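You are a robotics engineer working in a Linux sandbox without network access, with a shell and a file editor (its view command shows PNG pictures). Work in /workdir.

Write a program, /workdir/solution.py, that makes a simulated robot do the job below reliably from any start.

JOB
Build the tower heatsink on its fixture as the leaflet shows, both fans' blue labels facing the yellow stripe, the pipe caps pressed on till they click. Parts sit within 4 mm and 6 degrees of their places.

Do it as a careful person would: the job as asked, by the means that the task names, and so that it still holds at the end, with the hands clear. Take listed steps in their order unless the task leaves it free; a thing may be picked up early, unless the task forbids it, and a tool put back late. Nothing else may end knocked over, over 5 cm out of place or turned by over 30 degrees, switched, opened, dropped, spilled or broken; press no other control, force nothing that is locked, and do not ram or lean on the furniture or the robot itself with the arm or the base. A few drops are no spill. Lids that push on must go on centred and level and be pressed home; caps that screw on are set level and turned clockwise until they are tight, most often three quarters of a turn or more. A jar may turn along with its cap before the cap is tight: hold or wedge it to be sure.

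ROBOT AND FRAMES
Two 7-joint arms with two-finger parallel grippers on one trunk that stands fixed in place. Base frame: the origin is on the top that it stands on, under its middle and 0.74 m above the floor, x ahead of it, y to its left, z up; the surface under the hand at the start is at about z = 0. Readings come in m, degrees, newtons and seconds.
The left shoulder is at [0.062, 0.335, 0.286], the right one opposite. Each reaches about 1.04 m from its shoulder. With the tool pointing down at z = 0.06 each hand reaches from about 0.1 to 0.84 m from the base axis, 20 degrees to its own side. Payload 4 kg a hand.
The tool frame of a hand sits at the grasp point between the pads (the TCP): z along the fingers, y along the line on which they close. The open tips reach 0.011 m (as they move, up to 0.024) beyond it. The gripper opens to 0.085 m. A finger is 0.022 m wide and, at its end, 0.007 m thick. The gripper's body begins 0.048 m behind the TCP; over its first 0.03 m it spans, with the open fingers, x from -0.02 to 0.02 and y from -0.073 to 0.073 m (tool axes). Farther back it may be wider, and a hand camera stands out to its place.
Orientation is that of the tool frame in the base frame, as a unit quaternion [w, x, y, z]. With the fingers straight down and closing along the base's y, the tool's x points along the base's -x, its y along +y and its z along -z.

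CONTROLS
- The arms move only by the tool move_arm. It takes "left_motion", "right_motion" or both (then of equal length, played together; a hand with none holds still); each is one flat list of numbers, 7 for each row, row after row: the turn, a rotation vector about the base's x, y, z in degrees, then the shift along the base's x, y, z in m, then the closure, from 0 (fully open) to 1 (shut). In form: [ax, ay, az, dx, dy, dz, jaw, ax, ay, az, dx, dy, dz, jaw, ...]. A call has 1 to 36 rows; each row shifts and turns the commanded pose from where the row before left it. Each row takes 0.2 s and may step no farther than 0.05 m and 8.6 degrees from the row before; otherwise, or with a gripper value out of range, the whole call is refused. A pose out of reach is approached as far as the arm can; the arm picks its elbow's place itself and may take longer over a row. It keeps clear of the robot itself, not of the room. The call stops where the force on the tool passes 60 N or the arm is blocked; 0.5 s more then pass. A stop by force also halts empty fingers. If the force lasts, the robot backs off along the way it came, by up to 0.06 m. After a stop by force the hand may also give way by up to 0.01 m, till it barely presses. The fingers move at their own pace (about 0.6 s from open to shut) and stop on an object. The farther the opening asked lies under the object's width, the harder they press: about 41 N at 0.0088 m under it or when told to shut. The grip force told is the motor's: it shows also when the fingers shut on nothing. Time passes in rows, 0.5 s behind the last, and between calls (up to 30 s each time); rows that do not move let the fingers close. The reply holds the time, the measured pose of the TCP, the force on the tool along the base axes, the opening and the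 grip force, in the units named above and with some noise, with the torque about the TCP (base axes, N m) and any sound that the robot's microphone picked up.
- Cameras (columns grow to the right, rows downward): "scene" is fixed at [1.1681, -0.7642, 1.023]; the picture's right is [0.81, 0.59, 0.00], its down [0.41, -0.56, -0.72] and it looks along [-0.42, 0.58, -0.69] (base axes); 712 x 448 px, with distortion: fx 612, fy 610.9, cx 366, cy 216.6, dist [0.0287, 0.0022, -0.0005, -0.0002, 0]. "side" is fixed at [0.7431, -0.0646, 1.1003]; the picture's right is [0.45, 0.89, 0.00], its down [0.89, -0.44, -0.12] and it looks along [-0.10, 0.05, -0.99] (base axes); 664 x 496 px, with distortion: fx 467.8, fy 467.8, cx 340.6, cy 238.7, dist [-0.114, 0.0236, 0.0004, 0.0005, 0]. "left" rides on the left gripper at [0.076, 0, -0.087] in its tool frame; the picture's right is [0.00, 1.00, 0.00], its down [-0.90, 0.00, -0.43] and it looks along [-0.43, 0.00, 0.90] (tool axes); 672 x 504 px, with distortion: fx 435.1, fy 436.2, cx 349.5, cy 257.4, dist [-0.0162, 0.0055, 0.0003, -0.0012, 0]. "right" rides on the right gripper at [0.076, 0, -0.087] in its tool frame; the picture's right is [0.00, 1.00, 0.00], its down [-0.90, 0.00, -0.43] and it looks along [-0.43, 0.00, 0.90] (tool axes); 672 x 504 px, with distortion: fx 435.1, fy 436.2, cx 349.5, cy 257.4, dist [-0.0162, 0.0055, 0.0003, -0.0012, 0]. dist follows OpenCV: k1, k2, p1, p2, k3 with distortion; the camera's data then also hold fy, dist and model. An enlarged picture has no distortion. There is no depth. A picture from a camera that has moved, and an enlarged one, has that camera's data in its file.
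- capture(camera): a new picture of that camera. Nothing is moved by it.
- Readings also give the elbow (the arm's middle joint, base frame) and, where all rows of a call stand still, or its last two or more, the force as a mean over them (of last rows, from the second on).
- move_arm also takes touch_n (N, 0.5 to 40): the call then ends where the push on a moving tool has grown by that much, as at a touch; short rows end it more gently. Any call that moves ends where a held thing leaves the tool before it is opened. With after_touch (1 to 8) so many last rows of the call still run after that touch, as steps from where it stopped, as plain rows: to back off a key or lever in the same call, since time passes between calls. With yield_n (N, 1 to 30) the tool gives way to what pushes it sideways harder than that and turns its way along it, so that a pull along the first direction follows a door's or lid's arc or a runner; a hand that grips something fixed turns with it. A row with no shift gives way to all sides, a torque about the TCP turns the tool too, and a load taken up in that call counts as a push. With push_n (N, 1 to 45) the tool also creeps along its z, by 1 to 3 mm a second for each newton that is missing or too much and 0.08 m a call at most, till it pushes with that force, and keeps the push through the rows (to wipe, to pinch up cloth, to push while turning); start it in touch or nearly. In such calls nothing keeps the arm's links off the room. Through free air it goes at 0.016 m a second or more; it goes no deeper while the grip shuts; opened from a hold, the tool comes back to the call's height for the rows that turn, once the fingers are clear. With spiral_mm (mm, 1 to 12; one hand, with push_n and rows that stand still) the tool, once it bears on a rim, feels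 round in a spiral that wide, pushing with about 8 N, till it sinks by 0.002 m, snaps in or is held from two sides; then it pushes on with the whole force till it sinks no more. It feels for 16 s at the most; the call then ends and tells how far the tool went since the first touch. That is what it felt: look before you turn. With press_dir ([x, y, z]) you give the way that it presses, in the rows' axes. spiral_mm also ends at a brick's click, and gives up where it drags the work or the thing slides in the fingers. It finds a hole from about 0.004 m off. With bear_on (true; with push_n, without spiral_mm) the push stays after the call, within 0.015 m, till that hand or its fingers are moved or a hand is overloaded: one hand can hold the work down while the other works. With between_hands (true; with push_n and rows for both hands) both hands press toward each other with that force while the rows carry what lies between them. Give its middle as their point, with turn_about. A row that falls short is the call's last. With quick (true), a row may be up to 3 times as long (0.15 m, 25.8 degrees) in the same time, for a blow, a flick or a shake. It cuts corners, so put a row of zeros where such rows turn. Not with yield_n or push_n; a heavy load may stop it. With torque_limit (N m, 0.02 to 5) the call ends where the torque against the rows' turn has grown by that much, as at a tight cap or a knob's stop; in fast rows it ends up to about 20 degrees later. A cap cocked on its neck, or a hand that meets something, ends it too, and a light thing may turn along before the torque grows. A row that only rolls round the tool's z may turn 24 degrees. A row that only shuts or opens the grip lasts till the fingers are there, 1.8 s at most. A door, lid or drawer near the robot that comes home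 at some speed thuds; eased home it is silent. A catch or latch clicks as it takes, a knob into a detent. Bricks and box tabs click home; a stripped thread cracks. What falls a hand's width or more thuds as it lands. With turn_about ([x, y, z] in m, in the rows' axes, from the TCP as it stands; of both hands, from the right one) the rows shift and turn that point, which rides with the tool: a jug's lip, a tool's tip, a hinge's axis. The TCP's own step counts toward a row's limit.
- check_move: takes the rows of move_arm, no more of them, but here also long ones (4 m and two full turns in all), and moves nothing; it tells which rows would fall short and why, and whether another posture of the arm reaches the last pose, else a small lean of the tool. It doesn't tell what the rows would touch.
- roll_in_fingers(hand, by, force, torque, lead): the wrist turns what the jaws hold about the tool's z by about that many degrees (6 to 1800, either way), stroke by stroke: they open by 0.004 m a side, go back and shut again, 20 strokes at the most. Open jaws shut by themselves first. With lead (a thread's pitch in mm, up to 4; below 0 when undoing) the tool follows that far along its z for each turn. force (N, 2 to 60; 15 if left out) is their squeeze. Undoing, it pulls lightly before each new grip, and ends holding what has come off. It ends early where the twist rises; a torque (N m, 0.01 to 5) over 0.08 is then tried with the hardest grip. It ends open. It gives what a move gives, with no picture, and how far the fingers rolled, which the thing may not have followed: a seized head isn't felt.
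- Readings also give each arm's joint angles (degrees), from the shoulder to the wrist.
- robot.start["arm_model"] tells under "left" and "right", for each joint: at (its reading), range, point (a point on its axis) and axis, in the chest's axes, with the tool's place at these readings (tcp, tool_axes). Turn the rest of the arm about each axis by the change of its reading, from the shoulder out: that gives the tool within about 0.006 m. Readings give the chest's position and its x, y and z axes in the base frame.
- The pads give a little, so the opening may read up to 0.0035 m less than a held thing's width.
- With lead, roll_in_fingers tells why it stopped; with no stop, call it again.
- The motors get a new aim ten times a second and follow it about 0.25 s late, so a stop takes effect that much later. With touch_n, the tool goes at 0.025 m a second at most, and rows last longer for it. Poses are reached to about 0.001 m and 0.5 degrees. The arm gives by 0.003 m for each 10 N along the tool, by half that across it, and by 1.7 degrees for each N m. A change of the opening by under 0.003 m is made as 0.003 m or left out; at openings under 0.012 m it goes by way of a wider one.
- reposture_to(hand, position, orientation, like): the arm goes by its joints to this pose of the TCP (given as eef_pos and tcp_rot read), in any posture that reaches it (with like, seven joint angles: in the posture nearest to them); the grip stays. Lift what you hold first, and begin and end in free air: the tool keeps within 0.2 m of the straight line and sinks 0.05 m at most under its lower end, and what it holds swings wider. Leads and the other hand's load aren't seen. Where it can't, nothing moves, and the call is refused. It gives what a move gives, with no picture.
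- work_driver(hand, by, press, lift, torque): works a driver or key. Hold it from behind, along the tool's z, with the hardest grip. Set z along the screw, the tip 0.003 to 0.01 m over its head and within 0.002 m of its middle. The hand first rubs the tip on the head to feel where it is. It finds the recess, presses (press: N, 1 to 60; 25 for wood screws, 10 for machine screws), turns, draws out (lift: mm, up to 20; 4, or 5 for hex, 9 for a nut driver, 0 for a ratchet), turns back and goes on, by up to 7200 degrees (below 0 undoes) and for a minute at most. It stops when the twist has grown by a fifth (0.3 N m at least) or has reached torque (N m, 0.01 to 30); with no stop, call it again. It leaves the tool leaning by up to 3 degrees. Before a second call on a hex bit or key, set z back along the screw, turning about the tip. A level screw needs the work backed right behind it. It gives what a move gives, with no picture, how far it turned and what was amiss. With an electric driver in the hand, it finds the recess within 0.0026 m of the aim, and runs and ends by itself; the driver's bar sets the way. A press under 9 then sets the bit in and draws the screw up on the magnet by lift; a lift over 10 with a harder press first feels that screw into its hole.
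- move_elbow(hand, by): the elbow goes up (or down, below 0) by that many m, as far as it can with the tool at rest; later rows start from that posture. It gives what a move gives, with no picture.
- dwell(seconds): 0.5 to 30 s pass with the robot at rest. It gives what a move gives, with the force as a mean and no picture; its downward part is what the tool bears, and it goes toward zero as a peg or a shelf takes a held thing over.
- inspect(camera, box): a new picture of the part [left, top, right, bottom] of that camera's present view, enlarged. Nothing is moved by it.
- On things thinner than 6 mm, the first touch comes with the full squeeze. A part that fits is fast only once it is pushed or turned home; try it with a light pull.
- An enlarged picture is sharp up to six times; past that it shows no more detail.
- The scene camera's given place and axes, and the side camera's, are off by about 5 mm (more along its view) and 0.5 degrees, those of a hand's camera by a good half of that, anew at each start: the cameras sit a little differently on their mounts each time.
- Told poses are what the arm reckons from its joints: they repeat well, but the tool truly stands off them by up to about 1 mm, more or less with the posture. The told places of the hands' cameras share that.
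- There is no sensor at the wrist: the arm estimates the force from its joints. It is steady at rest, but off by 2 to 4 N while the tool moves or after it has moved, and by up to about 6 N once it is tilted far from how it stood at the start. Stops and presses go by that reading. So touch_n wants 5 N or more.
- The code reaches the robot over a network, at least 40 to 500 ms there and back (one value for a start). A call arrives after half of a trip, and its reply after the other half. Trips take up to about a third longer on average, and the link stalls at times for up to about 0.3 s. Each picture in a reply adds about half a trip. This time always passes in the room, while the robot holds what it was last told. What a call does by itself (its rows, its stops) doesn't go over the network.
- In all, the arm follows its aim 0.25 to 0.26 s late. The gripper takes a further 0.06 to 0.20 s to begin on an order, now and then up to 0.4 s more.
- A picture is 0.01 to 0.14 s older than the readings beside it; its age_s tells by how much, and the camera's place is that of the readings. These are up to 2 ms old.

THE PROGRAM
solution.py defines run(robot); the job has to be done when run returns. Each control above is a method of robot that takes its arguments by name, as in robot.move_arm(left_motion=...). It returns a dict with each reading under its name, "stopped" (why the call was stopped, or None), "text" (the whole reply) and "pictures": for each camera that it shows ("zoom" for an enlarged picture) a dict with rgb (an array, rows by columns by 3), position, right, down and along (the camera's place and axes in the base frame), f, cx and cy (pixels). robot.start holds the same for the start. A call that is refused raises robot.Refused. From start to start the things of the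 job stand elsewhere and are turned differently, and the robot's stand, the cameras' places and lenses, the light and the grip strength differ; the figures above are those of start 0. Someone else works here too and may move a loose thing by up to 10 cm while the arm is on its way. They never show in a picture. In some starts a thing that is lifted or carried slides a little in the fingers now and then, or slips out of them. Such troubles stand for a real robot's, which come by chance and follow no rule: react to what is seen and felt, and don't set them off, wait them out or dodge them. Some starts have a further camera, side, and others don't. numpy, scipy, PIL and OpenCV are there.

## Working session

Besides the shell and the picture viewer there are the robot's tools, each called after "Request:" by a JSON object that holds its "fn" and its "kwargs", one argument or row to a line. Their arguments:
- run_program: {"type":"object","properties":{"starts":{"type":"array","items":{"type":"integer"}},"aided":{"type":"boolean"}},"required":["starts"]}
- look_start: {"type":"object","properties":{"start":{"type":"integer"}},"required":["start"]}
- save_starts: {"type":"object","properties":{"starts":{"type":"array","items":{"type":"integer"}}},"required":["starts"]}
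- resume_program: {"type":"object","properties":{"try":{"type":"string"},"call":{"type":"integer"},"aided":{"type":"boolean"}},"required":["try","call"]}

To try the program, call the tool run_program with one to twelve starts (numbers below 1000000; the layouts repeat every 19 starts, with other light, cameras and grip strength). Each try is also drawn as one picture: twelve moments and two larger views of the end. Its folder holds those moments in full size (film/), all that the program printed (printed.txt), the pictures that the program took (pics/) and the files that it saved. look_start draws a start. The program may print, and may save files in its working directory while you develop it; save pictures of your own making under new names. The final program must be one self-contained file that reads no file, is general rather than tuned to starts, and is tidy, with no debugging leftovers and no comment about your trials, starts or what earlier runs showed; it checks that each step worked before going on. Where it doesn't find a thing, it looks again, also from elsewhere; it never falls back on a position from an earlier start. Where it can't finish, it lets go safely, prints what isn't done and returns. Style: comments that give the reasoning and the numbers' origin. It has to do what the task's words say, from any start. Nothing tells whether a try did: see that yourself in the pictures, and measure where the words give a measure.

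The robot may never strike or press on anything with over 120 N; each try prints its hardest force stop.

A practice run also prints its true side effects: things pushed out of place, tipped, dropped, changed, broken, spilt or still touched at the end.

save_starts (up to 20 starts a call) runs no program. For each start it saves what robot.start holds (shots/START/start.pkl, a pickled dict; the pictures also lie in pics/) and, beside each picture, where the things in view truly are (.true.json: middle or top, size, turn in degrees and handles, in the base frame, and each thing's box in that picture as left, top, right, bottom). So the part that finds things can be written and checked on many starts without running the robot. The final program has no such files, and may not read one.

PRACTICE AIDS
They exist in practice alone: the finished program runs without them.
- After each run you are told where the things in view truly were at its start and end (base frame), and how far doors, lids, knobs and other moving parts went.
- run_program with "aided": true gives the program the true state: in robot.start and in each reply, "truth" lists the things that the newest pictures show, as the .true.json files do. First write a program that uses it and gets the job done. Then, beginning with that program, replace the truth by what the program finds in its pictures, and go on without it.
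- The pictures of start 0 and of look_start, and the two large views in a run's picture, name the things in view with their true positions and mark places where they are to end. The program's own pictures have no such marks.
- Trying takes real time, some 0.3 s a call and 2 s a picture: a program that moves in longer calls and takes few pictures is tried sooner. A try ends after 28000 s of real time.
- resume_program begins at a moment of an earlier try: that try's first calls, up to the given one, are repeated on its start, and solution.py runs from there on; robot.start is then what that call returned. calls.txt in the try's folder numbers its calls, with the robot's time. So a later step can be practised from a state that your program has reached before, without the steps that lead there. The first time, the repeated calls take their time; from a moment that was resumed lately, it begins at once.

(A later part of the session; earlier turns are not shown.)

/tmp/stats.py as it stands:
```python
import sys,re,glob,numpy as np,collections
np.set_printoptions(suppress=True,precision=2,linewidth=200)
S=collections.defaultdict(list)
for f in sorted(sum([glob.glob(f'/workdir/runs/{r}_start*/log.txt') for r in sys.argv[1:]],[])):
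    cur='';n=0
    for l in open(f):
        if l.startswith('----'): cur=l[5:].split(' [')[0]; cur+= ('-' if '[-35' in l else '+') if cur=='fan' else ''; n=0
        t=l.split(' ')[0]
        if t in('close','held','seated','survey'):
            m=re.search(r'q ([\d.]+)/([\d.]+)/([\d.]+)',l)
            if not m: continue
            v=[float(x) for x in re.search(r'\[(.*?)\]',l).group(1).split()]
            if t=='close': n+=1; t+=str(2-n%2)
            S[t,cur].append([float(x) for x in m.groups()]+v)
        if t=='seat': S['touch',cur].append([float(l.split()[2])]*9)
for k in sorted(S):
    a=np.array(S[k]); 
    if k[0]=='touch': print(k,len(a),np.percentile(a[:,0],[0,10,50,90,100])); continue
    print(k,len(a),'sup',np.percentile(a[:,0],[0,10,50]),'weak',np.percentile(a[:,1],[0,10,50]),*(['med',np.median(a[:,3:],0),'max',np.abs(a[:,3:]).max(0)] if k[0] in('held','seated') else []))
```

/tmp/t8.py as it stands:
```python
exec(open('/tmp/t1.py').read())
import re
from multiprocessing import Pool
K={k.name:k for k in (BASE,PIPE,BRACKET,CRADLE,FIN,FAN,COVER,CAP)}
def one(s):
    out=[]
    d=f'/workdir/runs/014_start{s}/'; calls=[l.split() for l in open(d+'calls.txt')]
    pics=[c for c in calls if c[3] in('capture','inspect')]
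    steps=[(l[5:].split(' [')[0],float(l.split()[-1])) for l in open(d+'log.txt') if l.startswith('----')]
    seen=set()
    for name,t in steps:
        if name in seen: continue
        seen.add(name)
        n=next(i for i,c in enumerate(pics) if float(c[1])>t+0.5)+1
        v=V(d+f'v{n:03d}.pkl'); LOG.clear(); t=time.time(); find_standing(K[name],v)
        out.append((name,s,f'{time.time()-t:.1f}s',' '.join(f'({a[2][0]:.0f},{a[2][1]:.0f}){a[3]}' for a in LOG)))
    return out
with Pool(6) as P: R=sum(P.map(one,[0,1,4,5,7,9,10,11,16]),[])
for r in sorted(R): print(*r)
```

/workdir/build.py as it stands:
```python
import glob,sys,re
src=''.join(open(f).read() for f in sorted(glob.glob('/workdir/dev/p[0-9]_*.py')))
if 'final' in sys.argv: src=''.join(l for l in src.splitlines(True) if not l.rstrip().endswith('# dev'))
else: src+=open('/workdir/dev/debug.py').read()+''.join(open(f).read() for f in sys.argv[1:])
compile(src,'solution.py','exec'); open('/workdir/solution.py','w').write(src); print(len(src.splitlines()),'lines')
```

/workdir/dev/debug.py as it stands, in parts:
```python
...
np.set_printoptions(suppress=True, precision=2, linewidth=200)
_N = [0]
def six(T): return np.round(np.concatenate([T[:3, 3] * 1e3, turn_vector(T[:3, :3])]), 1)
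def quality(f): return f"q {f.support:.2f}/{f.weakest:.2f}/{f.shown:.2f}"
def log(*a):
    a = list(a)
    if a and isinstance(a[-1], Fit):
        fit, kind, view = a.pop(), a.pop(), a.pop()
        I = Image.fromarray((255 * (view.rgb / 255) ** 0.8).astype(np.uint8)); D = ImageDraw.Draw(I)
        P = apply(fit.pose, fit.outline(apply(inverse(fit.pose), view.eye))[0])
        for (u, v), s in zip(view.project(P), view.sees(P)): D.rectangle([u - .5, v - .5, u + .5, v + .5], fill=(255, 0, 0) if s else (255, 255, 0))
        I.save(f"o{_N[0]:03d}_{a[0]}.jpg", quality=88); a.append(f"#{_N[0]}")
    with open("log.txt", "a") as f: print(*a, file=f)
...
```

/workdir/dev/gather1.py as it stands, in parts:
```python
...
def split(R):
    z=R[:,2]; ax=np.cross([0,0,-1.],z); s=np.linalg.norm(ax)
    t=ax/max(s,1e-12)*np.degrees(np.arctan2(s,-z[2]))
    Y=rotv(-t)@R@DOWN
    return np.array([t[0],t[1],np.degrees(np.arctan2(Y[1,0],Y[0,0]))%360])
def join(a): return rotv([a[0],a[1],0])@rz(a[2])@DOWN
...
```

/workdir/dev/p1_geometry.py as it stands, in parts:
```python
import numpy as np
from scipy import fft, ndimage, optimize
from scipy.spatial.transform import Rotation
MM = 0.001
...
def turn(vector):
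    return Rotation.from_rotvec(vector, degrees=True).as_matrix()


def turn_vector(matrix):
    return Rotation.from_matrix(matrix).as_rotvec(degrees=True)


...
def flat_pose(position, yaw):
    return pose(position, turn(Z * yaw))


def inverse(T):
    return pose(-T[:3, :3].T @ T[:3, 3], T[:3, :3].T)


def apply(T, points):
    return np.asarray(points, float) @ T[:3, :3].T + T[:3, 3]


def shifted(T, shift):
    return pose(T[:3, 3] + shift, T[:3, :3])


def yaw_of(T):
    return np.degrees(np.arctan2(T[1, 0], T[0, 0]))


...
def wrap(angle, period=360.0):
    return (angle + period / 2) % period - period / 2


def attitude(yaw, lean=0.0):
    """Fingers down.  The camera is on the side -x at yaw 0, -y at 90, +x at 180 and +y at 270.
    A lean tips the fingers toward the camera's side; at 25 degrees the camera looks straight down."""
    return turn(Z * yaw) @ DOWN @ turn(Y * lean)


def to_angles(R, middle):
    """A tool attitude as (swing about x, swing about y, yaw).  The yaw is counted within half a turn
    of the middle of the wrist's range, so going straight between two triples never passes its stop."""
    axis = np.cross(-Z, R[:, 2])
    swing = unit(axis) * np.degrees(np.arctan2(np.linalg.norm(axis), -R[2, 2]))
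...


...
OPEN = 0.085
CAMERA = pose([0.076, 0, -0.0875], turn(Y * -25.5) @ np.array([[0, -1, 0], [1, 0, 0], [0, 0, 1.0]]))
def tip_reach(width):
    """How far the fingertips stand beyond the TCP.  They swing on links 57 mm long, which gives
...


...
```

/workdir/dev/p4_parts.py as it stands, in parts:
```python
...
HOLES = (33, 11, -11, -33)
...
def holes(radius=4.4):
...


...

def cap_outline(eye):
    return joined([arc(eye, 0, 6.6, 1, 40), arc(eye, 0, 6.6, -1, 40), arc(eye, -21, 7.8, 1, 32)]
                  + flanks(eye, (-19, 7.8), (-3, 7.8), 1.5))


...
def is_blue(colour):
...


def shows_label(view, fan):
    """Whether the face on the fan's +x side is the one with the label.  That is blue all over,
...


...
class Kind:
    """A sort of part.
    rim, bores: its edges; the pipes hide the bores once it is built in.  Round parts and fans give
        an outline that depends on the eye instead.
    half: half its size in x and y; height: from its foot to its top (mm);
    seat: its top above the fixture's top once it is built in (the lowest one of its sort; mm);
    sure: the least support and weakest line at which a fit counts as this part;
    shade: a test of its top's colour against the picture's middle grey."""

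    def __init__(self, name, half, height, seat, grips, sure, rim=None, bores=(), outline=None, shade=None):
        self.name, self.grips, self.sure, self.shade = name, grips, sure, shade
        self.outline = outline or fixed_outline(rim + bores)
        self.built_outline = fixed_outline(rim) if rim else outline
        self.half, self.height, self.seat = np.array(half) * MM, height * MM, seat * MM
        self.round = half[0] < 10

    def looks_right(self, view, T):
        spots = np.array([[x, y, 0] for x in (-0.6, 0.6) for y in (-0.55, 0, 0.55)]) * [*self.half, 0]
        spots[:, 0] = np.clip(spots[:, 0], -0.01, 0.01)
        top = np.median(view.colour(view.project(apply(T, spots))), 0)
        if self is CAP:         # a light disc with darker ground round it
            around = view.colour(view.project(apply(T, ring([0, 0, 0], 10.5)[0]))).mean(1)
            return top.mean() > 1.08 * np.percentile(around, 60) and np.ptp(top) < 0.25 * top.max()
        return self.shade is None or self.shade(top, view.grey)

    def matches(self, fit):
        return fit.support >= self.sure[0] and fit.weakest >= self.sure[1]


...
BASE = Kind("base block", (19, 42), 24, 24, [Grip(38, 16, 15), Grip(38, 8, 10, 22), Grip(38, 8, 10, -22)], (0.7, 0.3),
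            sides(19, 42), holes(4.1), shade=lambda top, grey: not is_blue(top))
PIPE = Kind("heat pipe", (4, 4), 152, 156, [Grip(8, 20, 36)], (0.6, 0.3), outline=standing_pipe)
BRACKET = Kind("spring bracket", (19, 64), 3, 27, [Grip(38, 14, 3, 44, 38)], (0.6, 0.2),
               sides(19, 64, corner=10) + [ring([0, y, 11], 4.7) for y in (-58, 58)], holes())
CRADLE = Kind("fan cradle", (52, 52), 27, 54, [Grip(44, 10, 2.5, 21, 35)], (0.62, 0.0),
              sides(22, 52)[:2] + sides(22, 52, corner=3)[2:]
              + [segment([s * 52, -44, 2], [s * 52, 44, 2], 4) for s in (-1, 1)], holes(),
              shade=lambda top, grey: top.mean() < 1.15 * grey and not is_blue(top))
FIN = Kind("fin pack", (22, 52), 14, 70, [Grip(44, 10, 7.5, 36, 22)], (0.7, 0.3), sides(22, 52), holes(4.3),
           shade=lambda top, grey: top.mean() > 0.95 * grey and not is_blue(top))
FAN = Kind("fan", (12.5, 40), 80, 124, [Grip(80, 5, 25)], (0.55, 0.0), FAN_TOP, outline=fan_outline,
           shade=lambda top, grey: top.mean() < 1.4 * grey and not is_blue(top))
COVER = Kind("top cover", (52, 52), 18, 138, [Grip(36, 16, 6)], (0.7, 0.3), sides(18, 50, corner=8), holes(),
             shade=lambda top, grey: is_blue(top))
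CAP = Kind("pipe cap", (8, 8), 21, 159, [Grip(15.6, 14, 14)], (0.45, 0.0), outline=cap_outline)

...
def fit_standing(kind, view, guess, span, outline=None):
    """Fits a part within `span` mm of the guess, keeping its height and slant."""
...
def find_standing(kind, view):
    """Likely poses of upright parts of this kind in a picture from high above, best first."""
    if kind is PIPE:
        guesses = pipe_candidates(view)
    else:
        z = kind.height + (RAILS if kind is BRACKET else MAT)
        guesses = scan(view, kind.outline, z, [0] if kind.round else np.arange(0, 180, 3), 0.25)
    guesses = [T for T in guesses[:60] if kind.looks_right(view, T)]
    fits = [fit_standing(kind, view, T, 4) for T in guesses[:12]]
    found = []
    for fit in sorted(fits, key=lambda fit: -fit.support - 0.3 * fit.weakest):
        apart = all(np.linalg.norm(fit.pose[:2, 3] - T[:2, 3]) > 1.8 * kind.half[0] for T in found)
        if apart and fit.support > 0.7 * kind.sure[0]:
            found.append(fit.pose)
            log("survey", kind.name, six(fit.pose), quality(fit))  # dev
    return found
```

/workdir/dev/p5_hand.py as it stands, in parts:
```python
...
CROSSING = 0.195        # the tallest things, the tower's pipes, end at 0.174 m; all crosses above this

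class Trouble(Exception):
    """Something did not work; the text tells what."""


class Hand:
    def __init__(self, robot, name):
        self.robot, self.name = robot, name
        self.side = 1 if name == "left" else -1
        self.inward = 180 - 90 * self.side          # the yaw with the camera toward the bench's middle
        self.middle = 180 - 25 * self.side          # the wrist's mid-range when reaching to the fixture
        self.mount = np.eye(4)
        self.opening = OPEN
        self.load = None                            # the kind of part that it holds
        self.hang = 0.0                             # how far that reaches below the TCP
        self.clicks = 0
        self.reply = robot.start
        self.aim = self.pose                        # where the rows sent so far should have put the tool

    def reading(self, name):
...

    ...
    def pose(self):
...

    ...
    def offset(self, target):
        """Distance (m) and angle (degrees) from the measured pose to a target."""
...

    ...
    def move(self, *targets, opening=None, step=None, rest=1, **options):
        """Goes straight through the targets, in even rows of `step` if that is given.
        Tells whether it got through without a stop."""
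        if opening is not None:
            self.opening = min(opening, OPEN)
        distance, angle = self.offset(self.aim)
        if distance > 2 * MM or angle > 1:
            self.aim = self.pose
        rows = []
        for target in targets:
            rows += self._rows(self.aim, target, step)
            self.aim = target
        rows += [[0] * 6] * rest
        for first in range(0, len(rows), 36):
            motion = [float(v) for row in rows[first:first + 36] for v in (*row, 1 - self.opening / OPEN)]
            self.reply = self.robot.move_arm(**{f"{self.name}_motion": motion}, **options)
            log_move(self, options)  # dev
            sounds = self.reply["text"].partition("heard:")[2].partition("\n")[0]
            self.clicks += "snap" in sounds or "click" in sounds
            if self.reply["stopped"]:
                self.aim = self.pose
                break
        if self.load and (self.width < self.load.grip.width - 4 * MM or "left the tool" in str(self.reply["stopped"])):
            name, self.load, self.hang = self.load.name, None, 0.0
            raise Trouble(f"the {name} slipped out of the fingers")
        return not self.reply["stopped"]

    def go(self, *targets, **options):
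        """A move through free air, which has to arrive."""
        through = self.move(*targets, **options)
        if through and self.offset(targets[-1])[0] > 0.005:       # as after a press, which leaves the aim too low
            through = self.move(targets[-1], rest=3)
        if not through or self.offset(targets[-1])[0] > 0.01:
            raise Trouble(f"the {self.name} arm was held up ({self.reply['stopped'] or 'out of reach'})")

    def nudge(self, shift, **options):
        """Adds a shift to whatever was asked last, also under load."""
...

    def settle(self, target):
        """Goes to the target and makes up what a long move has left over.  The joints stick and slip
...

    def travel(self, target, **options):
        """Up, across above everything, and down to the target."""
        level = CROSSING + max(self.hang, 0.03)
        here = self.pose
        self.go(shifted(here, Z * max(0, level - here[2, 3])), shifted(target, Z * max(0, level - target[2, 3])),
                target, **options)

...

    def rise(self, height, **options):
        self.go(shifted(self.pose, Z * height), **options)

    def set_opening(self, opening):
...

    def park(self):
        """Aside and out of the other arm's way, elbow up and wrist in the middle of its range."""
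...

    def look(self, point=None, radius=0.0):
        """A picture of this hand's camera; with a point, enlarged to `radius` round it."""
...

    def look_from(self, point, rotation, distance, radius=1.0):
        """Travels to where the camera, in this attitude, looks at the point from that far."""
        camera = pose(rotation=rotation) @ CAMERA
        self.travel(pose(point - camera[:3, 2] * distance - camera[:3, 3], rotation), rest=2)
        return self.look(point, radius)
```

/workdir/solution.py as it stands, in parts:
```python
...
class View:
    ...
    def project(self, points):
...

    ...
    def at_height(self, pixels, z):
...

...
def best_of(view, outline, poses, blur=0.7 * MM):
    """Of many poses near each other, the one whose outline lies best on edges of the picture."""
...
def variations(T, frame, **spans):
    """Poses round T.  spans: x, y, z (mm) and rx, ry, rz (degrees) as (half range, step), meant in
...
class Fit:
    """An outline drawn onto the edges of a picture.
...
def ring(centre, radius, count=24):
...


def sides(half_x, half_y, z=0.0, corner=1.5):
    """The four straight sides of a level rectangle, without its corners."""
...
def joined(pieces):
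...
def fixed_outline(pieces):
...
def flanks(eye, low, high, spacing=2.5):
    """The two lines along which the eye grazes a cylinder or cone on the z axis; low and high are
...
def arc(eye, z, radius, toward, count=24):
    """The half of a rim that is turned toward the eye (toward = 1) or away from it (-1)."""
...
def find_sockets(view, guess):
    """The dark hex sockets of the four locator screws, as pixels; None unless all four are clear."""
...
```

```bash
cd /workdir; python3 - <<'E'
s=open('dev/p4_parts.py').read()
s=s.replace('''def cap_outline(eye):
    return joined([arc(eye, 0, 6.6, 1, 40), arc(eye, 0, 6.6, -1, 40), arc(eye, -21, 7.8, 1, 32)]
                  + flanks(eye, (-19, 7.8), (-3, 7.8), 1.5))
''','''CAP_TOP = list(zip(*(np.split(v, 4) for v in ring([0, 0, 0], 6.55, 40))))        # its side mirrors the ground


def whole_cap(eye):
    return joined(CAP_TOP + [arc(eye, -21, 7.7, 1, 32)])
''')
s=s.replace('''    rim, bores: its edges; the pipes hide the bores once it is built in.  Round parts and fans give
        an outline that depends on the eye instead.
''','''    rim, bores: its edges; the pipes hide the bores once it is built in;
    outline, in_hand: outlines to use instead while it stands loose and while it is held;
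''')
s=s.replace('''rim=None, bores=(), outline=None, shade=None):''','''rim=(), bores=(), outline=None, in_hand=None, shade=None):''')
s=s.replace('''fixed_outline(rim + bores)
''','''fixed_outline([*rim, *bores])
        self.held_outline = in_hand or self.outline
''')
s=s.replace('outline=standing_pipe)','outline=standing_pipe, in_hand=whole_pipe)')
s=s.replace('(0.45, 0.0), outline=cap_outline)','(0.75, 0.5), CAP_TOP, in_hand=whole_cap)')
s=s.replace('''sides(19, 42), holes(4.1), shade=lambda top, grey: not is_blue(top))''','''sides(19, 42), holes(4.1), shade=lambda top, grey: top[0] > 1.1 * top[2] or top.min() > 1.2 * grey)''')
s+='''

# ------------------------------------------------------------------ finding parts that have fallen

def fit_askew(kind, views, guess):
    """Fits a part that has come to rest near the guess at another height or on a slant.
    It takes pictures from two sides, for one alone tells little of either."""
    frame = pose(guess[:3, 3])
    if kind.round:
        near = best_of(views, kind.outline, variations(guess, frame, x=(12, 0.8), y=(12, 0.8), z=(24, 2)), 0.6 * MM)
        return Fit(views, kind.outline, near, [3, 3, 5, 0, 0, 0], reaches=(1.2, 0.7, 0.5))
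    fits = []
    for roll, pitch in ((0, 0), (0, -16), (0, 16), (-10, 0), (10, 0)):
        start = guess @ pose(rotation=turn([roll, pitch, 0]))
        near = best_of(views, kind.outline, variations(start, frame, x=(12, 2), y=(12, 2), z=(21, 3)), 1.6 * MM)
        near = best_of(views, kind.outline, variations(near, near, rx=(6, 2), ry=(9, 3), rz=(4, 2), z=(3, 3)), 1.2 * MM)
        fits.append(Fit(views, kind.outline, near, [5, 5, 5, 8, 8, 5], reaches=(3.0, 2.0, 1.0, 0.5)))
        if fits[-1].support > 0.9:
            break
    return max(fits, key=lambda fit: fit.support)
'''
open('dev/p4_parts.py','w').write(s)

s=open('dev/p5_hand.py').read()
s=s.replace('''class Trouble(Exception):
    """Something did not work; the text tells what."""
''','''class Trouble(Exception):
    """Something did not work; the text tells what."""


class Setback(Trouble):
    """A trouble after which the step can be begun again."""


class Load:
    """A part in the fingers.  held: its pose in the tool's frame; origin: where it was taken from;
    hang: how far it can reach below the TCP."""

    def __init__(self, kind, grip, held, origin):
        self.kind, self.grip, self.held, self.origin = kind, grip, held, origin
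        self.hang = max(np.linalg.norm(apply(held, [0, 0, -kind.height])), 0.03)
''')
s=s.replace('''        self.load = None                            # the kind of part that it holds
        self.hang = 0.0                             # how far that reaches below the TCP
''','''        self.load = None
''')
s=s.replace('''            name, self.load, self.hang = self.load.name, None, 0.0
            raise Trouble(f"the {name} slipped out of the fingers")''','''            name, self.load = self.load.kind.name, None
            raise Setback(f"the {name} slipped out of the fingers")''')
s=s.replace('''            raise Trouble(f"the {self.name} arm was held up''','''            raise Setback(f"the {self.name} arm was held up''')
a=s.index('    def travel('); b=s.index('    def rise(')
s=s[:a]+'''    def travel(self, target, wary=False, **options):
        """Up, across above everything, and down to the target; if wary, feeling its way down."""
        level = CROSSING + (self.load.hang if self.load else 0.03)
        here, over = self.pose, shifted(target, Z * max(0, level - target[2, 3]))
        way = [shifted(here, Z * max(0, level - here[2, 3])), over]
        self.go(*way, *[target] * (not wary), rest=2, **options)
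        if wary and self.feel(target, 5 * MM, 10, rest=2):
            raise Setback(f"the {self.name} hand met something on its way down")

    def feel(self, target, step, force=7, rest=0, **options):
        """Goes to the target in rows of `step` until it feels a touch; tells whether it felt one."""
        return not self.move(target, step=step, rest=rest, touch_n=force, **options)

    def lower(self, depth, step, force=7):
        return self.feel(shifted(self.aim, -Z * depth), step, force)

'''+s[b:]
s=s.replace('''self.travel(pose(point - camera[:3, 2] * distance - camera[:3, 3], rotation), rest=2)''','''self.travel(pose(point - camera[:3, 2] * distance - camera[:3, 3], rotation))''')
open('dev/p5_hand.py','w').write(s)
E
cat > dev/p6_job.py <<'E'


# ------------------------------------------------------------------ the job

# The leaflet's order, with each part's place (mm) beside and above the seat of its sort.  Pipes and
# caps go in from the far end, so that the right hand always has room on its own side.
STEPS = ([(BASE, 0, 0, 0)] + [(PIPE, 0, y, 0) for y in HOLES] + [(BRACKET, 0, 0, 0), (CRADLE, 0, 0, 0)]
         + [(FIN, 0, 0, 14 * n) for n in range(5)] + [(FAN, -35, 0, 0), (FAN, 35, 0, 0), (COVER, 0, 0, 0)]
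         + [(CAP, 0, y, 0) for y in HOLES])

FROM_ABOVE = attitude(180, 25)      # the camera looks straight down
HALF_TURN = flat_pose([0, 0, 0], 180)


class Job:
    def __init__(self, robot):
        self.left, self.right = Hand(robot, "left"), Hand(robot, "right")
        self.active = None
        self.tower = {}                         # the tower's foot on the fixture, as each arm reckons it
        self.known = defaultdict(list)          # for each kind, where loose ones were last seen
        self.vacated = defaultdict(list)        # for each kind, where ones stood that have been taken

    def use(self, hand):
        if self.active not in (None, hand):
            self.active.park()
        self.active = hand

    # -------------------------------------------------------------- getting ready

    def prepare(self):
        for hand in (self.left, self.right):
            hand.set_opening(OPEN)
            hand.park()
        self.use(self.left)
        fixture = self.find_fixture(self.left)
        for hand in (self.left, self.right):
            self.use(hand)
            fixture = self.tower[hand] = self.calibrate(hand, fixture)

    def find_fixture(self, hand):
        for x, y in ((0.52, 0), (0.52, 0.2), (0.52, -0.15), (0.65, 0), (0.45, 0.08)):
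            fixture = find_fixture(hand.look_from(np.array([x, y, 0]), FROM_ABOVE, 0.45))
            if fixture is not None:
                return fixture
        raise Trouble("the fixture was not found")

    def calibrate(self, hand, fixture):
        """The camera is up to 5 mm off its told place, more than any hole forgives.  Turning the
        hand over the fixture shows that error, and shifting it shows the camera's roll.
        Good pictures agree to about 0.1 mm; if they do not, all are taken again from a little aside."""
        results = []
        for aside in (0, 0.02, -0.02):
            sightings = []
            for spin, lean, shift in ((180, 0, 0), (90, 0, 0), (0, 0, 0.06), (0, 0, -0.06), (0, 36, 0), (0, 0, 0)):
                rotation = attitude(hand.inward + spin * hand.side, lean)
                view = hand.look_from(fixture[:3, 3], rotation, 0.3, 0.055, X * (shift + aside))
                pixels = find_sockets(view, fixture)
                if pixels is not None:
                    sightings.append((view, pixels))
            if len(sightings) >= 5:
                results.append(calibrate(sightings, fixture))
                log("cal", hand.name, len(sightings), six(results[-1][0]), six(results[-1][1]), round(results[-1][2], 3))  # dev
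                if results[-1][2] < 0.2:
                    break
        if results:
            hand.mount, fixture, misfit = min(results, key=lambda result: result[2])
            if misfit < 0.6:
                return fixture
        raise Trouble(f"the {hand.name} camera could not be calibrated on the fixture")

    # -------------------------------------------------------------- finding

    def clear_of_tower(self, view, part):
        """Whether the line of sight to a part passes the tower, whose own parts are not to be taken."""
        sight = view.at_height(view.project(part[:3, 3]), np.linspace(0, 0.18, 10)[:, None])
        return np.abs(apply(inverse(self.tower[self.left]), sight)[:, :2]).max(1).min() > 0.06

    def candidates(self, kind):
        """Places to try: those seen before, then what ever wider searches turn up."""
        home, other = (self.left, self.right) if kind in (FIN, FAN) else (self.right, self.left)
        searches = [(home, 0, 0.29), (home, 0.08, 0.2), (home, -0.14, 0.2), (home, -0.06, 0.42),
                    (other, 0.06, 0.2), (other, -0.08, 0.36)]
        while self.known[kind]:
            yield self.known[kind].pop(0)
        for hand, ahead, aside in searches:
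            self.use(hand)
            point = self.tower[hand][:3, 3] * [1, 1, 0] + [ahead, aside * hand.side, 0]
            view = hand.look_from(point, FROM_ABOVE, 0.45)
            self.known[kind] = [T for T in find_standing(kind, view) if self.clear_of_tower(view, T)]
            while self.known[kind]:
                yield self.known[kind].pop(0)

    def holds(self, kind, hand, part):
        """Ways to take a part, best first: its pose (named as the way needs it), a grip, and the
        tool's pose in the part's frame."""
        if kind is FAN:         # its label fixes its name, but the camera may be on either side
            ways = [(part, kind.grips[0], kind.grips[0].tool(yaw)) for yaw in (180, 0)]
            return ways[::-1] if abs(wrap(yaw_of(part))) > 110 else ways
        if kind.round:
            return [(flat_pose(part[:3, 3], spin * hand.side), kind.grips[0], kind.grips[0].tool(hand.inward))
                    for spin in (0, 90, 45, -45)]
        if abs(wrap(yaw_of(part))) > 90:
            part = part @ HALF_TURN
        ends = (part, part @ HALF_TURN) if kind.grips[0].lean else (part,)
        return [(end, grip, grip.tool(hand.inward)) for end in ends for grip in kind.grips]

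    def spot(self, kind, hand, part):
        """Looks closely where a part is thought to be.  Gives its pose, or None if it is not
        there at that height, and the picture."""
        view = hand.look(part[:3, 3] - Z * min(kind.height, 0.06) / 2, kind.half[1] + 0.028)
        fit = fit_standing(kind, view, part, 8)
        log("close", kind.name, six(fit.pose), quality(fit), view, kind, fit)  # dev
        return fit.pose if kind.matches(fit) and kind.looks_right(view, fit.pose) else None, view

    def study(self, kind, hand, seen):
        """Measures a part from two sides, whatever its height and slant; None if there is none."""
        views = [hand.look_from(seen[:3, 3], turn(X * swing) @ FROM_ABOVE, 0.33, kind.half[1] + 0.035)
                 for swing in (-16, 16)]
        fit = fit_askew(kind, views, seen)
        log("askew", kind.name, six(fit.pose), quality(fit), views[0], kind, fit)  # dev
        return fit.pose if kind.matches(fit) and kind.looks_right(views[0], fit.pose) else None

    def label_side(self, hand, fan):
        """A fan's pose with x pointing out of its label."""
        for named in sorted((fan, fan @ HALF_TURN), key=lambda T: abs(yaw_of(T))):
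            middle = apply(named, [0.0125, 0, -0.04])
            if shows_label(hand.look_from(middle, named[:3, :3] @ attitude(180, -15), 0.28, 0.06), named):
                return named
        raise Setback("no label was seen on the fan")

    # -------------------------------------------------------------- taking

    def take(self, kind, hand, seen):
        """One try at a part that was seen; tells whether the hand now holds it."""
        part, grip, tool = self.holds(kind, hand, seen)[0]
        aside = X * 0.035 * kind.round      # else pipes hide each other, and a wrong height does not show
        hand.travel(shifted(part @ tool, Z * (grip.depth + 0.09) + aside), wary=True, opening=OPEN)
        part, view = self.spot(kind, hand, part)
        if part is not None:
            if kind is FAN and not (apply(inverse(part), view.eye)[0] > 0.03 and shows_label(view, part)):
                part = self.label_side(hand, part)
            if self.grasp(kind, hand, part, 1.5 * MM):
                return True
        # It has been moved meanwhile, or it does not stand level on the mat.
        hand.move(shifted(hand.pose, Z * 0.03), opening=OPEN, rest=0)
        studied = self.study(kind, hand, seen)
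        if studied is not None:
            if self.grasp(kind, hand, self.label_side(hand, studied) if kind is FAN else studied, 4 * MM):
                return True
        if part is not None or studied is not None:
            raise Setback(f"the {kind.name} was no longer where it had been seen")
        return False

    def grasp(self, kind, hand, seen, agree):
        """Takes a part unless a last look from just above finds it more than `agree` off."""
        for part, grip, tool in self.holds(kind, hand, seen):
            back = part[:3, 2] * (grip.depth + 0.015)
            above = shifted(part @ tool, back)
            if hand.offset(above)[0] > 0.11 or hand.offset(above)[1] > 20:
                hand.travel(shifted(above, Z * 0.06), wary=True, opening=grip.opening)
            if hand.feel(above, 5 * MM, 10, rest=2, opening=grip.opening):
                hand.rise(0.04)
                continue
            again, _ = self.spot(kind, hand, part)
            if again is None or np.linalg.norm(again[:3, 3] - part[:3, 3]) > agree:
                return False
            hand.settle(shifted(again @ tool, back))
            if hand.feel(again @ tool, 3 * MM, 9) and hand.offset(again @ tool)[0] > max(1.5 * MM, 0.3 * grip.depth):
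                log("touched at pick", six(hand.pose), six(again @ tool))  # dev
                hand.go(shifted(hand.pose, back), step=5 * MM)
                continue
            self.close_on(kind, hand, grip, again)
            return True
        raise Setback(f"there was no room for the fingers beside the {kind.name}")

    def close_on(self, kind, hand, grip, part):
        held = inverse(hand.pose) @ part
        held[1, 3] = 0              # the pads centre it
        hand.set_opening(0)
        if abs(hand.width - grip.width) > 4 * MM:
            hand.set_opening(grip.opening)
            raise Setback(f"the fingers did not close on the {kind.name}")
        hand.load = Load(kind, grip, held, part)
        hand.go(shifted(hand.aim, Z * 0.03), step=6 * MM, rest=0)       # out of the rack, clear of neighbours

    def pick(self, kind):
        """Takes a loose part with the hand on whose side it is; gives that hand."""
        for seen in self.candidates(kind):
            hand = self.left if seen[1, 3] > self.tower[self.left][1, 3] else self.right
            self.use(hand)
            if self.take(kind, hand, seen):
                return hand
        raise Trouble(f"no loose {kind.name} was found")

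    def measure_load(self, hand, felt=False):
        """Measures how the part, which is about upright, sits in the fingers; tells whether that worked.
        It can slide along the pads and turn between them.  With a round part one picture cannot tell a
        slide down from one sideways: it is taken to be down, unless its height has been `felt`."""
        load, kind = hand.load, hand.load.kind
        expected = hand.pose @ load.held
        view = hand.look(expected[:3, 3] - Z * min(kind.height, 0.04) / 2, 1 if kind is PIPE else kind.half[1] + 0.018)
        pads = pose(apply(view.tool, Z * 0.012), attitude(to_angles(view.tool[:3, :3], 0)[2]))
        if kind.round:
            slack = [3, 1, 0, 0.7, 2, 0] if felt else [0.3, 1, 3, 0.7, 2, 0]
            spans = dict(ry=(6, 0.2) if kind is PIPE else (15, 3), **{"x" if felt else "z": (10, 0.4)})
            reaches, blur = (1.5, 0.8, 0.5), 0.4 * MM
        else:
            slack, spans = [2, 1, 2, 0.5, 2, 0.7], dict(x=(9, 1), z=(12, 1), ry=(12, 1))
            reaches, blur = (2.0, 1.0, 0.5), 0.7 * MM
        fit = Fit([view], kind.held_outline, view.tool @ load.held, slack, pads, reaches)
        if fit.support < 0.9 or fit.weakest < 0.7:
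            guess = best_of([view], kind.held_outline, variations(fit.pose, pads, **spans), blur)
            wide = Fit([view], kind.held_outline, guess, slack, pads, reaches[1:])
            fit = wide if wide.support > fit.support + 0.03 else fit
        log("held", kind.name, six(inverse(pads) @ fit.pose @ inverse(view.tool @ load.held) @ pads), quality(fit), view, kind, fit)  # dev
        if kind.matches(fit):
            load.held = inverse(view.tool) @ fit.pose
        return kind.matches(fit)

    # -------------------------------------------------------------- putting in

    def seat(self, kind, hand, place):
        return self.tower[hand] @ pose(place + Z * kind.seat)

    def put(self, hand, place):
        """Lowers the held part to its seat by touch and lets go."""
        load, kind = hand.load, hand.load.kind
        seat, ahead = self.seat(kind, hand, place), self.tower[hand][:3, 0]
        # How high above its seat a part first meets something: the locators, the base's top, the
        # top of the fins, and for all else the pipes' tips.
        entry = {BASE: 0.008, PIPE: 0.020, FAN: 0.080}.get(kind, PIPE.seat - place[2] - kind.seat + kind.height)
        outward = ahead * np.sign(place[0]) * 2.5 * MM          # keeps a fan clear of the fins
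        hover = shifted(seat, Z * (entry + 0.008) + outward)
        plain = ahead * -0.042 * (kind is PIPE)                 # a pipe's end shows badly over its bore
        tolerance = {PIPE: 0.007, CAP: 0.007}.get(kind, 0.0035)

        def above_seat():
            return (hand.pose @ load.held)[2, 3] - seat[2, 3]

        hand.travel(shifted(hover, plain) @ inverse(load.held))
        hand.clicks, felt = 0, False
        for _ in range(4):
            if not self.measure_load(hand, felt):
                hand.go(shifted(hand.aim, Z * 0.02 - ahead * 0.03), rest=2)       # before another background
                if not self.measure_load(hand, felt):
                    raise Setback(f"the {kind.name} could not be made out in the fingers")
            hand.settle(hover @ inverse(load.held))
            if kind is FAN:
                touched = hand.lower(above_seat() - 0.016, 4 * MM)
                if not touched:
                    hand.settle(shifted(seat, Z * 0.016 + outward * 0.1) @ inverse(load.held))
                    touched = hand.lower(0.008, 1.2 * MM)
            else:
                touched = hand.lower(min(0.02, above_seat() - 0.002), 1.2 * MM)
            log("entry", touched, round(above_seat() / MM, 1), hand.reading("force"))  # dev
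            if not touched and above_seat() > 0.005:
                touched = hand.lower(above_seat() - 0.003, 3 * MM)
            if not touched:
                touched = hand.lower(above_seat() + 0.006, 0.6 * MM, 6)
            log("seat", touched, round(above_seat() / MM, 1), hand.reading("force"), six(inverse(seat) @ hand.pose @ load.held))  # dev
            if kind is PIPE and abs(above_seat() - entry) < 0.012:      # it stands on the base's top
                load.held = load.held @ pose(Z * (entry - above_seat()))
                if felt:
                    hand.move(push_n=8, spiral_mm=4, press_dir=[0, 0, -1], rest=3)
                    log("spiral", round(above_seat() / MM, 1))  # dev
                felt = True
            if above_seat() < tolerance:
                hand.load = None
                hand.set_opening(load.grip.opening)
                self.vacated[kind].append(load.origin)
                return
            hand.rise(max(0.002, entry + 0.008 - above_seat()), step=4 * MM)
            hand.go(shifted(hand.aim, plain), rest=2)
        raise Setback(f"the {kind.name} would not go down to its seat")

    def press(self, hand, seat):
        """Presses a cap with the shut fingertips, harder step by step, until it clicks.  It takes up
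        to 45 N, and the arm gives 0.3 mm for each newton."""
        above = pose(seat[:3, 3] + Z * (tip_reach(0) + 0.01), attitude(hand.inward))
        hand.rise(0.03)
        for _ in range(3):
            hand.go(shifted(above, Z * 0.015), opening=0, rest=4)
            hand.settle(above)
            hand.lower(0.016, 1 * MM)
            log("on cap", round((hand.pose[2, 3] - tip_reach(0) - seat[2, 3]) / MM, 1), hand.clicks)  # dev
            start, rest = hand.pose[:3, 3], hand.reading("force")
            for _ in range(12):
                push = hand.reading("force")[2] - rest[2]
                if push > (15 if hand.clicks else 50):
                    break
                drift = (hand.pose[:3, 3] - start) * [1, 1, 0]
                hand.nudge(-Z * min(0.003, (54 - push) * 0.3 * MM) - drift, step=1.5 * MM, rest=2)
                log("press", round((hand.pose[2, 3] - tip_reach(0) - seat[2, 3]) / MM, 1), hand.reading("force"), drift / MM, hand.clicks)  # dev
            hand.nudge(Z * 0.025, step=3 * MM)
            if hand.clicks:
                return
        raise Trouble("a pipe cap did not click")

    def is_seated(self, kind, hand, place):
        """Looks whether a part sits in its place, from a second side if the first leaves doubt."""
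        seat = self.seat(kind, hand, place)
        point, radius = seat[:3, 3], max(kind.half[1], 0.03) + 0.015
        hand.rise(max(0.245 - hand.pose[2, 3], 0.05))
        hand.go(shifted(hand.aim, X * 0.03 * (kind in (PIPE, BRACKET))), opening=OPEN, rest=3)
        for side in (None, 180, hand.inward):
            view = hand.look(point, radius) if side is None else hand.look_from(point, attitude(side, 10), 0.28, radius)
            if kind.round:
                fit = fit_standing(kind, view, seat, 4, kind.built_outline)
            else:
                guess = best_of([view], kind.built_outline, variations(seat, seat, x=(3, 0.75), y=(3, 0.75)))
                fit = Fit([view], kind.built_outline, guess, [2, 2, 1.5, 1, 1, 2])
            off = inverse(seat) @ fit.pose
            log("seated", kind.name, six(off), quality(fit), view, kind, fit)  # dev
            if (fit.support > 0.55 and np.linalg.norm(off[:3, 3]) < 0.004
                    and np.linalg.norm(turn_vector(off[:3, :3])) < 6 and kind.looks_right(view, fit.pose)):
                if kind is BASE:        # its locators leave it some play, and all else goes by the base
                    shift = inverse(seat) @ Fit([view], kind.outline, seat, [2, 2, 0, 0, 0, 2]).pose
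                    self.tower = {h: T @ shift for h, T in self.tower.items()}
                return True
        return False

    # -------------------------------------------------------------- letting go and going on

    def set_down(self, hand, place):
        """Stands the held part on the bench, by touch."""
        load = hand.load
        hand.travel(shifted(place, Z * 0.035) @ inverse(load.held), wary=True)
        hand.lower(0.05, 2 * MM, 6)
        hand.load = None
        hand.set_opening(load.grip.opening)

    def clear_away(self, hand):
        """After a trouble: a held part goes back where it came from, and the empty hand goes up."""
        if hand.load:
            try:
                hand.rise(max(0.0, CROSSING + hand.load.hang - hand.pose[2, 3]), step=8 * MM)
                self.set_down(hand, hand.load.origin)
            except Setback as setback:
                print("While putting a part back,", setback)
                if hand.load:
                    hand.lower(0.3, 4 * MM)
                    hand.load = None
                    hand.set_opening(hand.width + 0.012)
        hand.move(shifted(hand.pose, Z * max(0.02, 0.25 - hand.pose[2, 3])), step=0.015)
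        hand.set_opening(OPEN)

    def build(self, kind, place):
        """One step of the leaflet, begun again after a setback."""
        for _ in range(6):
            try:
                hand = self.pick(kind)
                self.put(hand, place)
            except Setback as setback:
                print("Setback:", setback)
                log("TROUBLE", setback, six(self.active.pose))  # dev
                hand = self.active
                over_tower = np.linalg.norm(hand.pose[:2, 3] - self.tower[hand][:2, 3]) < 0.12 and not hand.load
                self.clear_away(hand)
                self.known[kind] = []
                if not (over_tower and self.is_seated(kind, hand, place)):      # it may have slid home
                    continue
            if kind is CAP:
                self.press(hand, self.seat(kind, hand, place))
            if not self.is_seated(kind, hand, place):
                raise Trouble(f"the {kind.name} is not seen in its place")
            return
        raise Trouble(f"the {kind.name} could not be put in")


def run(robot):
    job, done = Job(robot), 0
    try:
        job.prepare()
        for kind, *place in STEPS:
            log("----", kind.name, place, job.active.reply["time"], job)  # dev
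            job.build(kind, np.array(place) * MM)
            done += 1
        print("The heatsink is built.")
    except (Trouble, robot.Refused) as trouble:
        log("FAILED", trouble)  # dev
        print(f"Not finished: {trouble}.  Not built in:", ", ".join(step[0].name for step in STEPS[done:]))
    if job.active:
        try:
            job.clear_away(job.active)
            job.active.park()
        except (Trouble, robot.Refused) as trouble:
            print("The hand could not be parked:", trouble)
E
python3 - <<'E'
s=open('/workdir/dev/p5_hand.py').read()
a=s.index('    def look_from(')
s=s[:a]+'''    def look_from(self, point, rotation, distance, radius=1.0, aside=0.0):
        """Travels to where the camera, in this attitude, looks at the point from that far."""
        camera = pose(rotation=rotation) @ CAMERA
        self.travel(pose(point + aside - camera[:3, 2] * distance - camera[:3, 3], rotation))
        return self.look(point, radius)
'''
open('/workdir/dev/p5_hand.py','w').write(s)
s=open('/workdir/dev/p1_geometry.py').read()
s=s.replace('import numpy as np\n','from collections import defaultdict\n\nimport numpy as np\n',1)
open('/workdir/dev/p1_geometry.py','w').write(s)
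s=open('/workdir/dev/debug.py').read()
s=s.replace('''/{f.shown:.2f}"''','''"''')
s=s.replace('''    if a and isinstance(a[-1], Fit):''','''    if a and isinstance(a[-1], Job):
        j = a.pop(); _S.append(dict(time=a[-1], mounts={h.name: h.mount.tolist() for h in j.tower}, tower={h.name: T.tolist() for h, T in j.tower.items()}, active=j.active.name,
            vacated={k.name: [T.tolist() for T in v] for k, v in j.vacated.items()}))
        pickle.dump(_S, open("state.pkl", "wb"))
    if a and isinstance(a[-1], Fit):''').replace('_N = [0]','_N = [0]; _S = []')
open('/workdir/dev/debug.py','w').write(s)
E
sed -i 's/\/(\[\\d.\]+)\/(\[\\d.\]+)\/(\[\\d.\]+)/XX/' /tmp/stats.py; sed -i "s#m=re.search(r'q .*#m=re.search(r'q ([\\\\d.]+)/([\\\\d.]+)()',l)#; s#\[float(x) for x in m.groups()\]#[float(x or 0) for x in m.groups()]#" /tmp/stats.py; grep -n 'm=re' /tmp/stats.py; python3 build.py; python3 -c "
import ast,sys
exec(open('/workdir/solution.py').read())"; sed -i 's/for r in sorted(R): print(\*r)/for r in sorted(R): print(*r)/; s/if name in seen: continue/if name in seen or name not in sys.argv[1:]: continue/; s/Pool(6)/Pool(2)/' /tmp/t8.py; python3 /tmp/t8.py "pipe cap" "base block"; head -30 runs/014_start5/log.txt | grep -v '^      mv'; grep -n 'capture\|inspect' runs/014_start5/calls.txt | head -17 | tr '\n' ' '
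```

```text
10:            m=re.search(r'q ([\d.]+)/([\d.]+)()',l)
1241 lines
base block 0 1.3s (635,-194)1.00/1.00 (560,-176)0.64/0.13 (560,-219)0.58/0.00
base block 1 1.2s (586,-244)0.60/0.30 (511,-248)0.68/0.00 (510,-292)0.52/0.20
base block 4 1.3s (636,-195)1.00/1.00 (561,-219)0.64/0.00 (561,-176)0.57/0.20
base block 5 0.0s 
base block 7 1.3s (635,-194)0.61/0.27 (560,-197)0.67/0.00
base block 9 1.3s (585,-194)0.93/0.82 (510,-219)0.64/0.20 (510,-175)0.55/0.13
base block 10 1.3s (585,-194)0.70/0.58 (510,-175)0.68/0.20 (510,-219)0.61/0.07
base block 11 1.3s (584,-195)0.99/0.96 (509,-220)0.68/0.07 (509,-176)0.61/0.20
base block 16 1.3s (585,-246)0.98/0.94 (510,-227)0.64/0.13 (509,-270)0.57/0.13
pipe cap 0 0.9s (635,-329)1.00/1.00 (635,-289)1.00/1.00 (635,-409)1.00/1.00 (635,-369)1.00/1.00 (566,31)0.75/0.70 (531,31)0.70/0.70 (552,-6)0.62/0.60
pipe cap 1 0.9s (586,-380)0.75/0.80 (484,-19)0.72/0.70 (587,-420)0.62/0.60 (587,-461)0.68/0.40 (586,-341)0.65/0.40 (520,-19)0.60/0.50
pipe cap 4 0.9s (635,-330)1.00/1.00 (635,-290)1.00/1.00 (635,-370)1.00/1.00 (635,-410)1.00/1.00 (552,-45)0.53/0.40
pipe cap 5 0.9s (585,-379)1.00/1.00 (585,-339)1.00/1.00 (585,-419)1.00/1.00 (585,-459)0.90/1.00 (514,-66)0.75/0.70 (473,-89)0.68/0.70 (519,-280)0.68/0.60 (500,-94)0.57/0.60 (518,-220)0.53/0.40
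pipe cap 7 0.9s (636,-368)0.62/0.70 (636,-290)0.60/0.60 (635,-329)0.55/0.40 (636,-409)0.53/0.20
pipe cap 9 0.9s (585,-409)1.00/1.00 (585,-289)1.00/1.00 (585,-329)1.00/1.00 (585,-369)1.00/1.00 (496,-18)0.82/0.80 (473,-39)0.65/0.60 (527,-39)0.60/0.50 (501,-172)0.55/0.50
pipe cap 10 0.9s (586,-329)1.00/1.00 (586,-369)1.00/1.00 (586,-409)1.00/1.00 (585,-288)0.95/1.00 (487,-15)0.78/0.80
pipe cap 11 0.9s (585,-330)1.00/1.00 (585,-290)1.00/1.00 (585,-370)1.00/1.00 (585,-410)0.97/1.00 (517,-19)0.62/0.60
pipe cap 16 0.9s (584,-340)1.00/1.00 (585,-380)1.00/1.00 (585,-420)0.93/1.00 (585,-460)0.95/0.90 (481,-19)0.75/0.70 (516,-14)0.65/0.60 (527,-91)0.57/0.50
cal left 6 [-1.  -0.7 -2.6 -0.2 -0.  -0. ] [499.6 -50.9  17.9   0.    0.   -0.2] 0.114
cal right 6 [-0.8  1.8 -3.6  0.  -0.1  0. ] [499.7 -49.8  18.5   0.    0.    0. ] 0.112
---- base block [0, 0, 0] 95.7
survey base block [ 585.  -244.1   30.     0.     0.    -0.4] q 1.00/1.00/1.00
close base block [ 584.6 -244.8   30.     0.     0.     0. ] q 1.00/1.00/1.00 free z 30.4 #15
close base block [ 584.7 -245.    30.     0.     0.     0. ] q 1.00/1.00/1.00 free z 30.4 #16
8:8 28.1 s capture 10:10 35.8 s inspect 12:12 41.9 s inspect 14:14 48.2 s inspect 16:16 51.7 s inspect 18:18 55.7 s inspect 20:20 59.7 s inspect 24:24 72.2 s inspect 26:26 78.5 s inspect 28:28 84.8 s inspect 30:30 88.1 s inspect 32:32 92.1 s inspect 34:34 96.3 s inspect 36:36 103.4 s capture 38:38 112.0 s inspect 40:40 114.7 s inspect 48:48 132.0 s inspect 
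```

```bash
cd /workdir; sed -i 's/fit.support > 0.7 \* kind.sure\[0\]/fit.support > 0.65 * kind.sure[0]/; s/(0.75, 0.5), CAP_TOP/(0.6, 0.3), CAP_TOP/' dev/p4_parts.py; python3 build.py
```

```text
1241 lines
```

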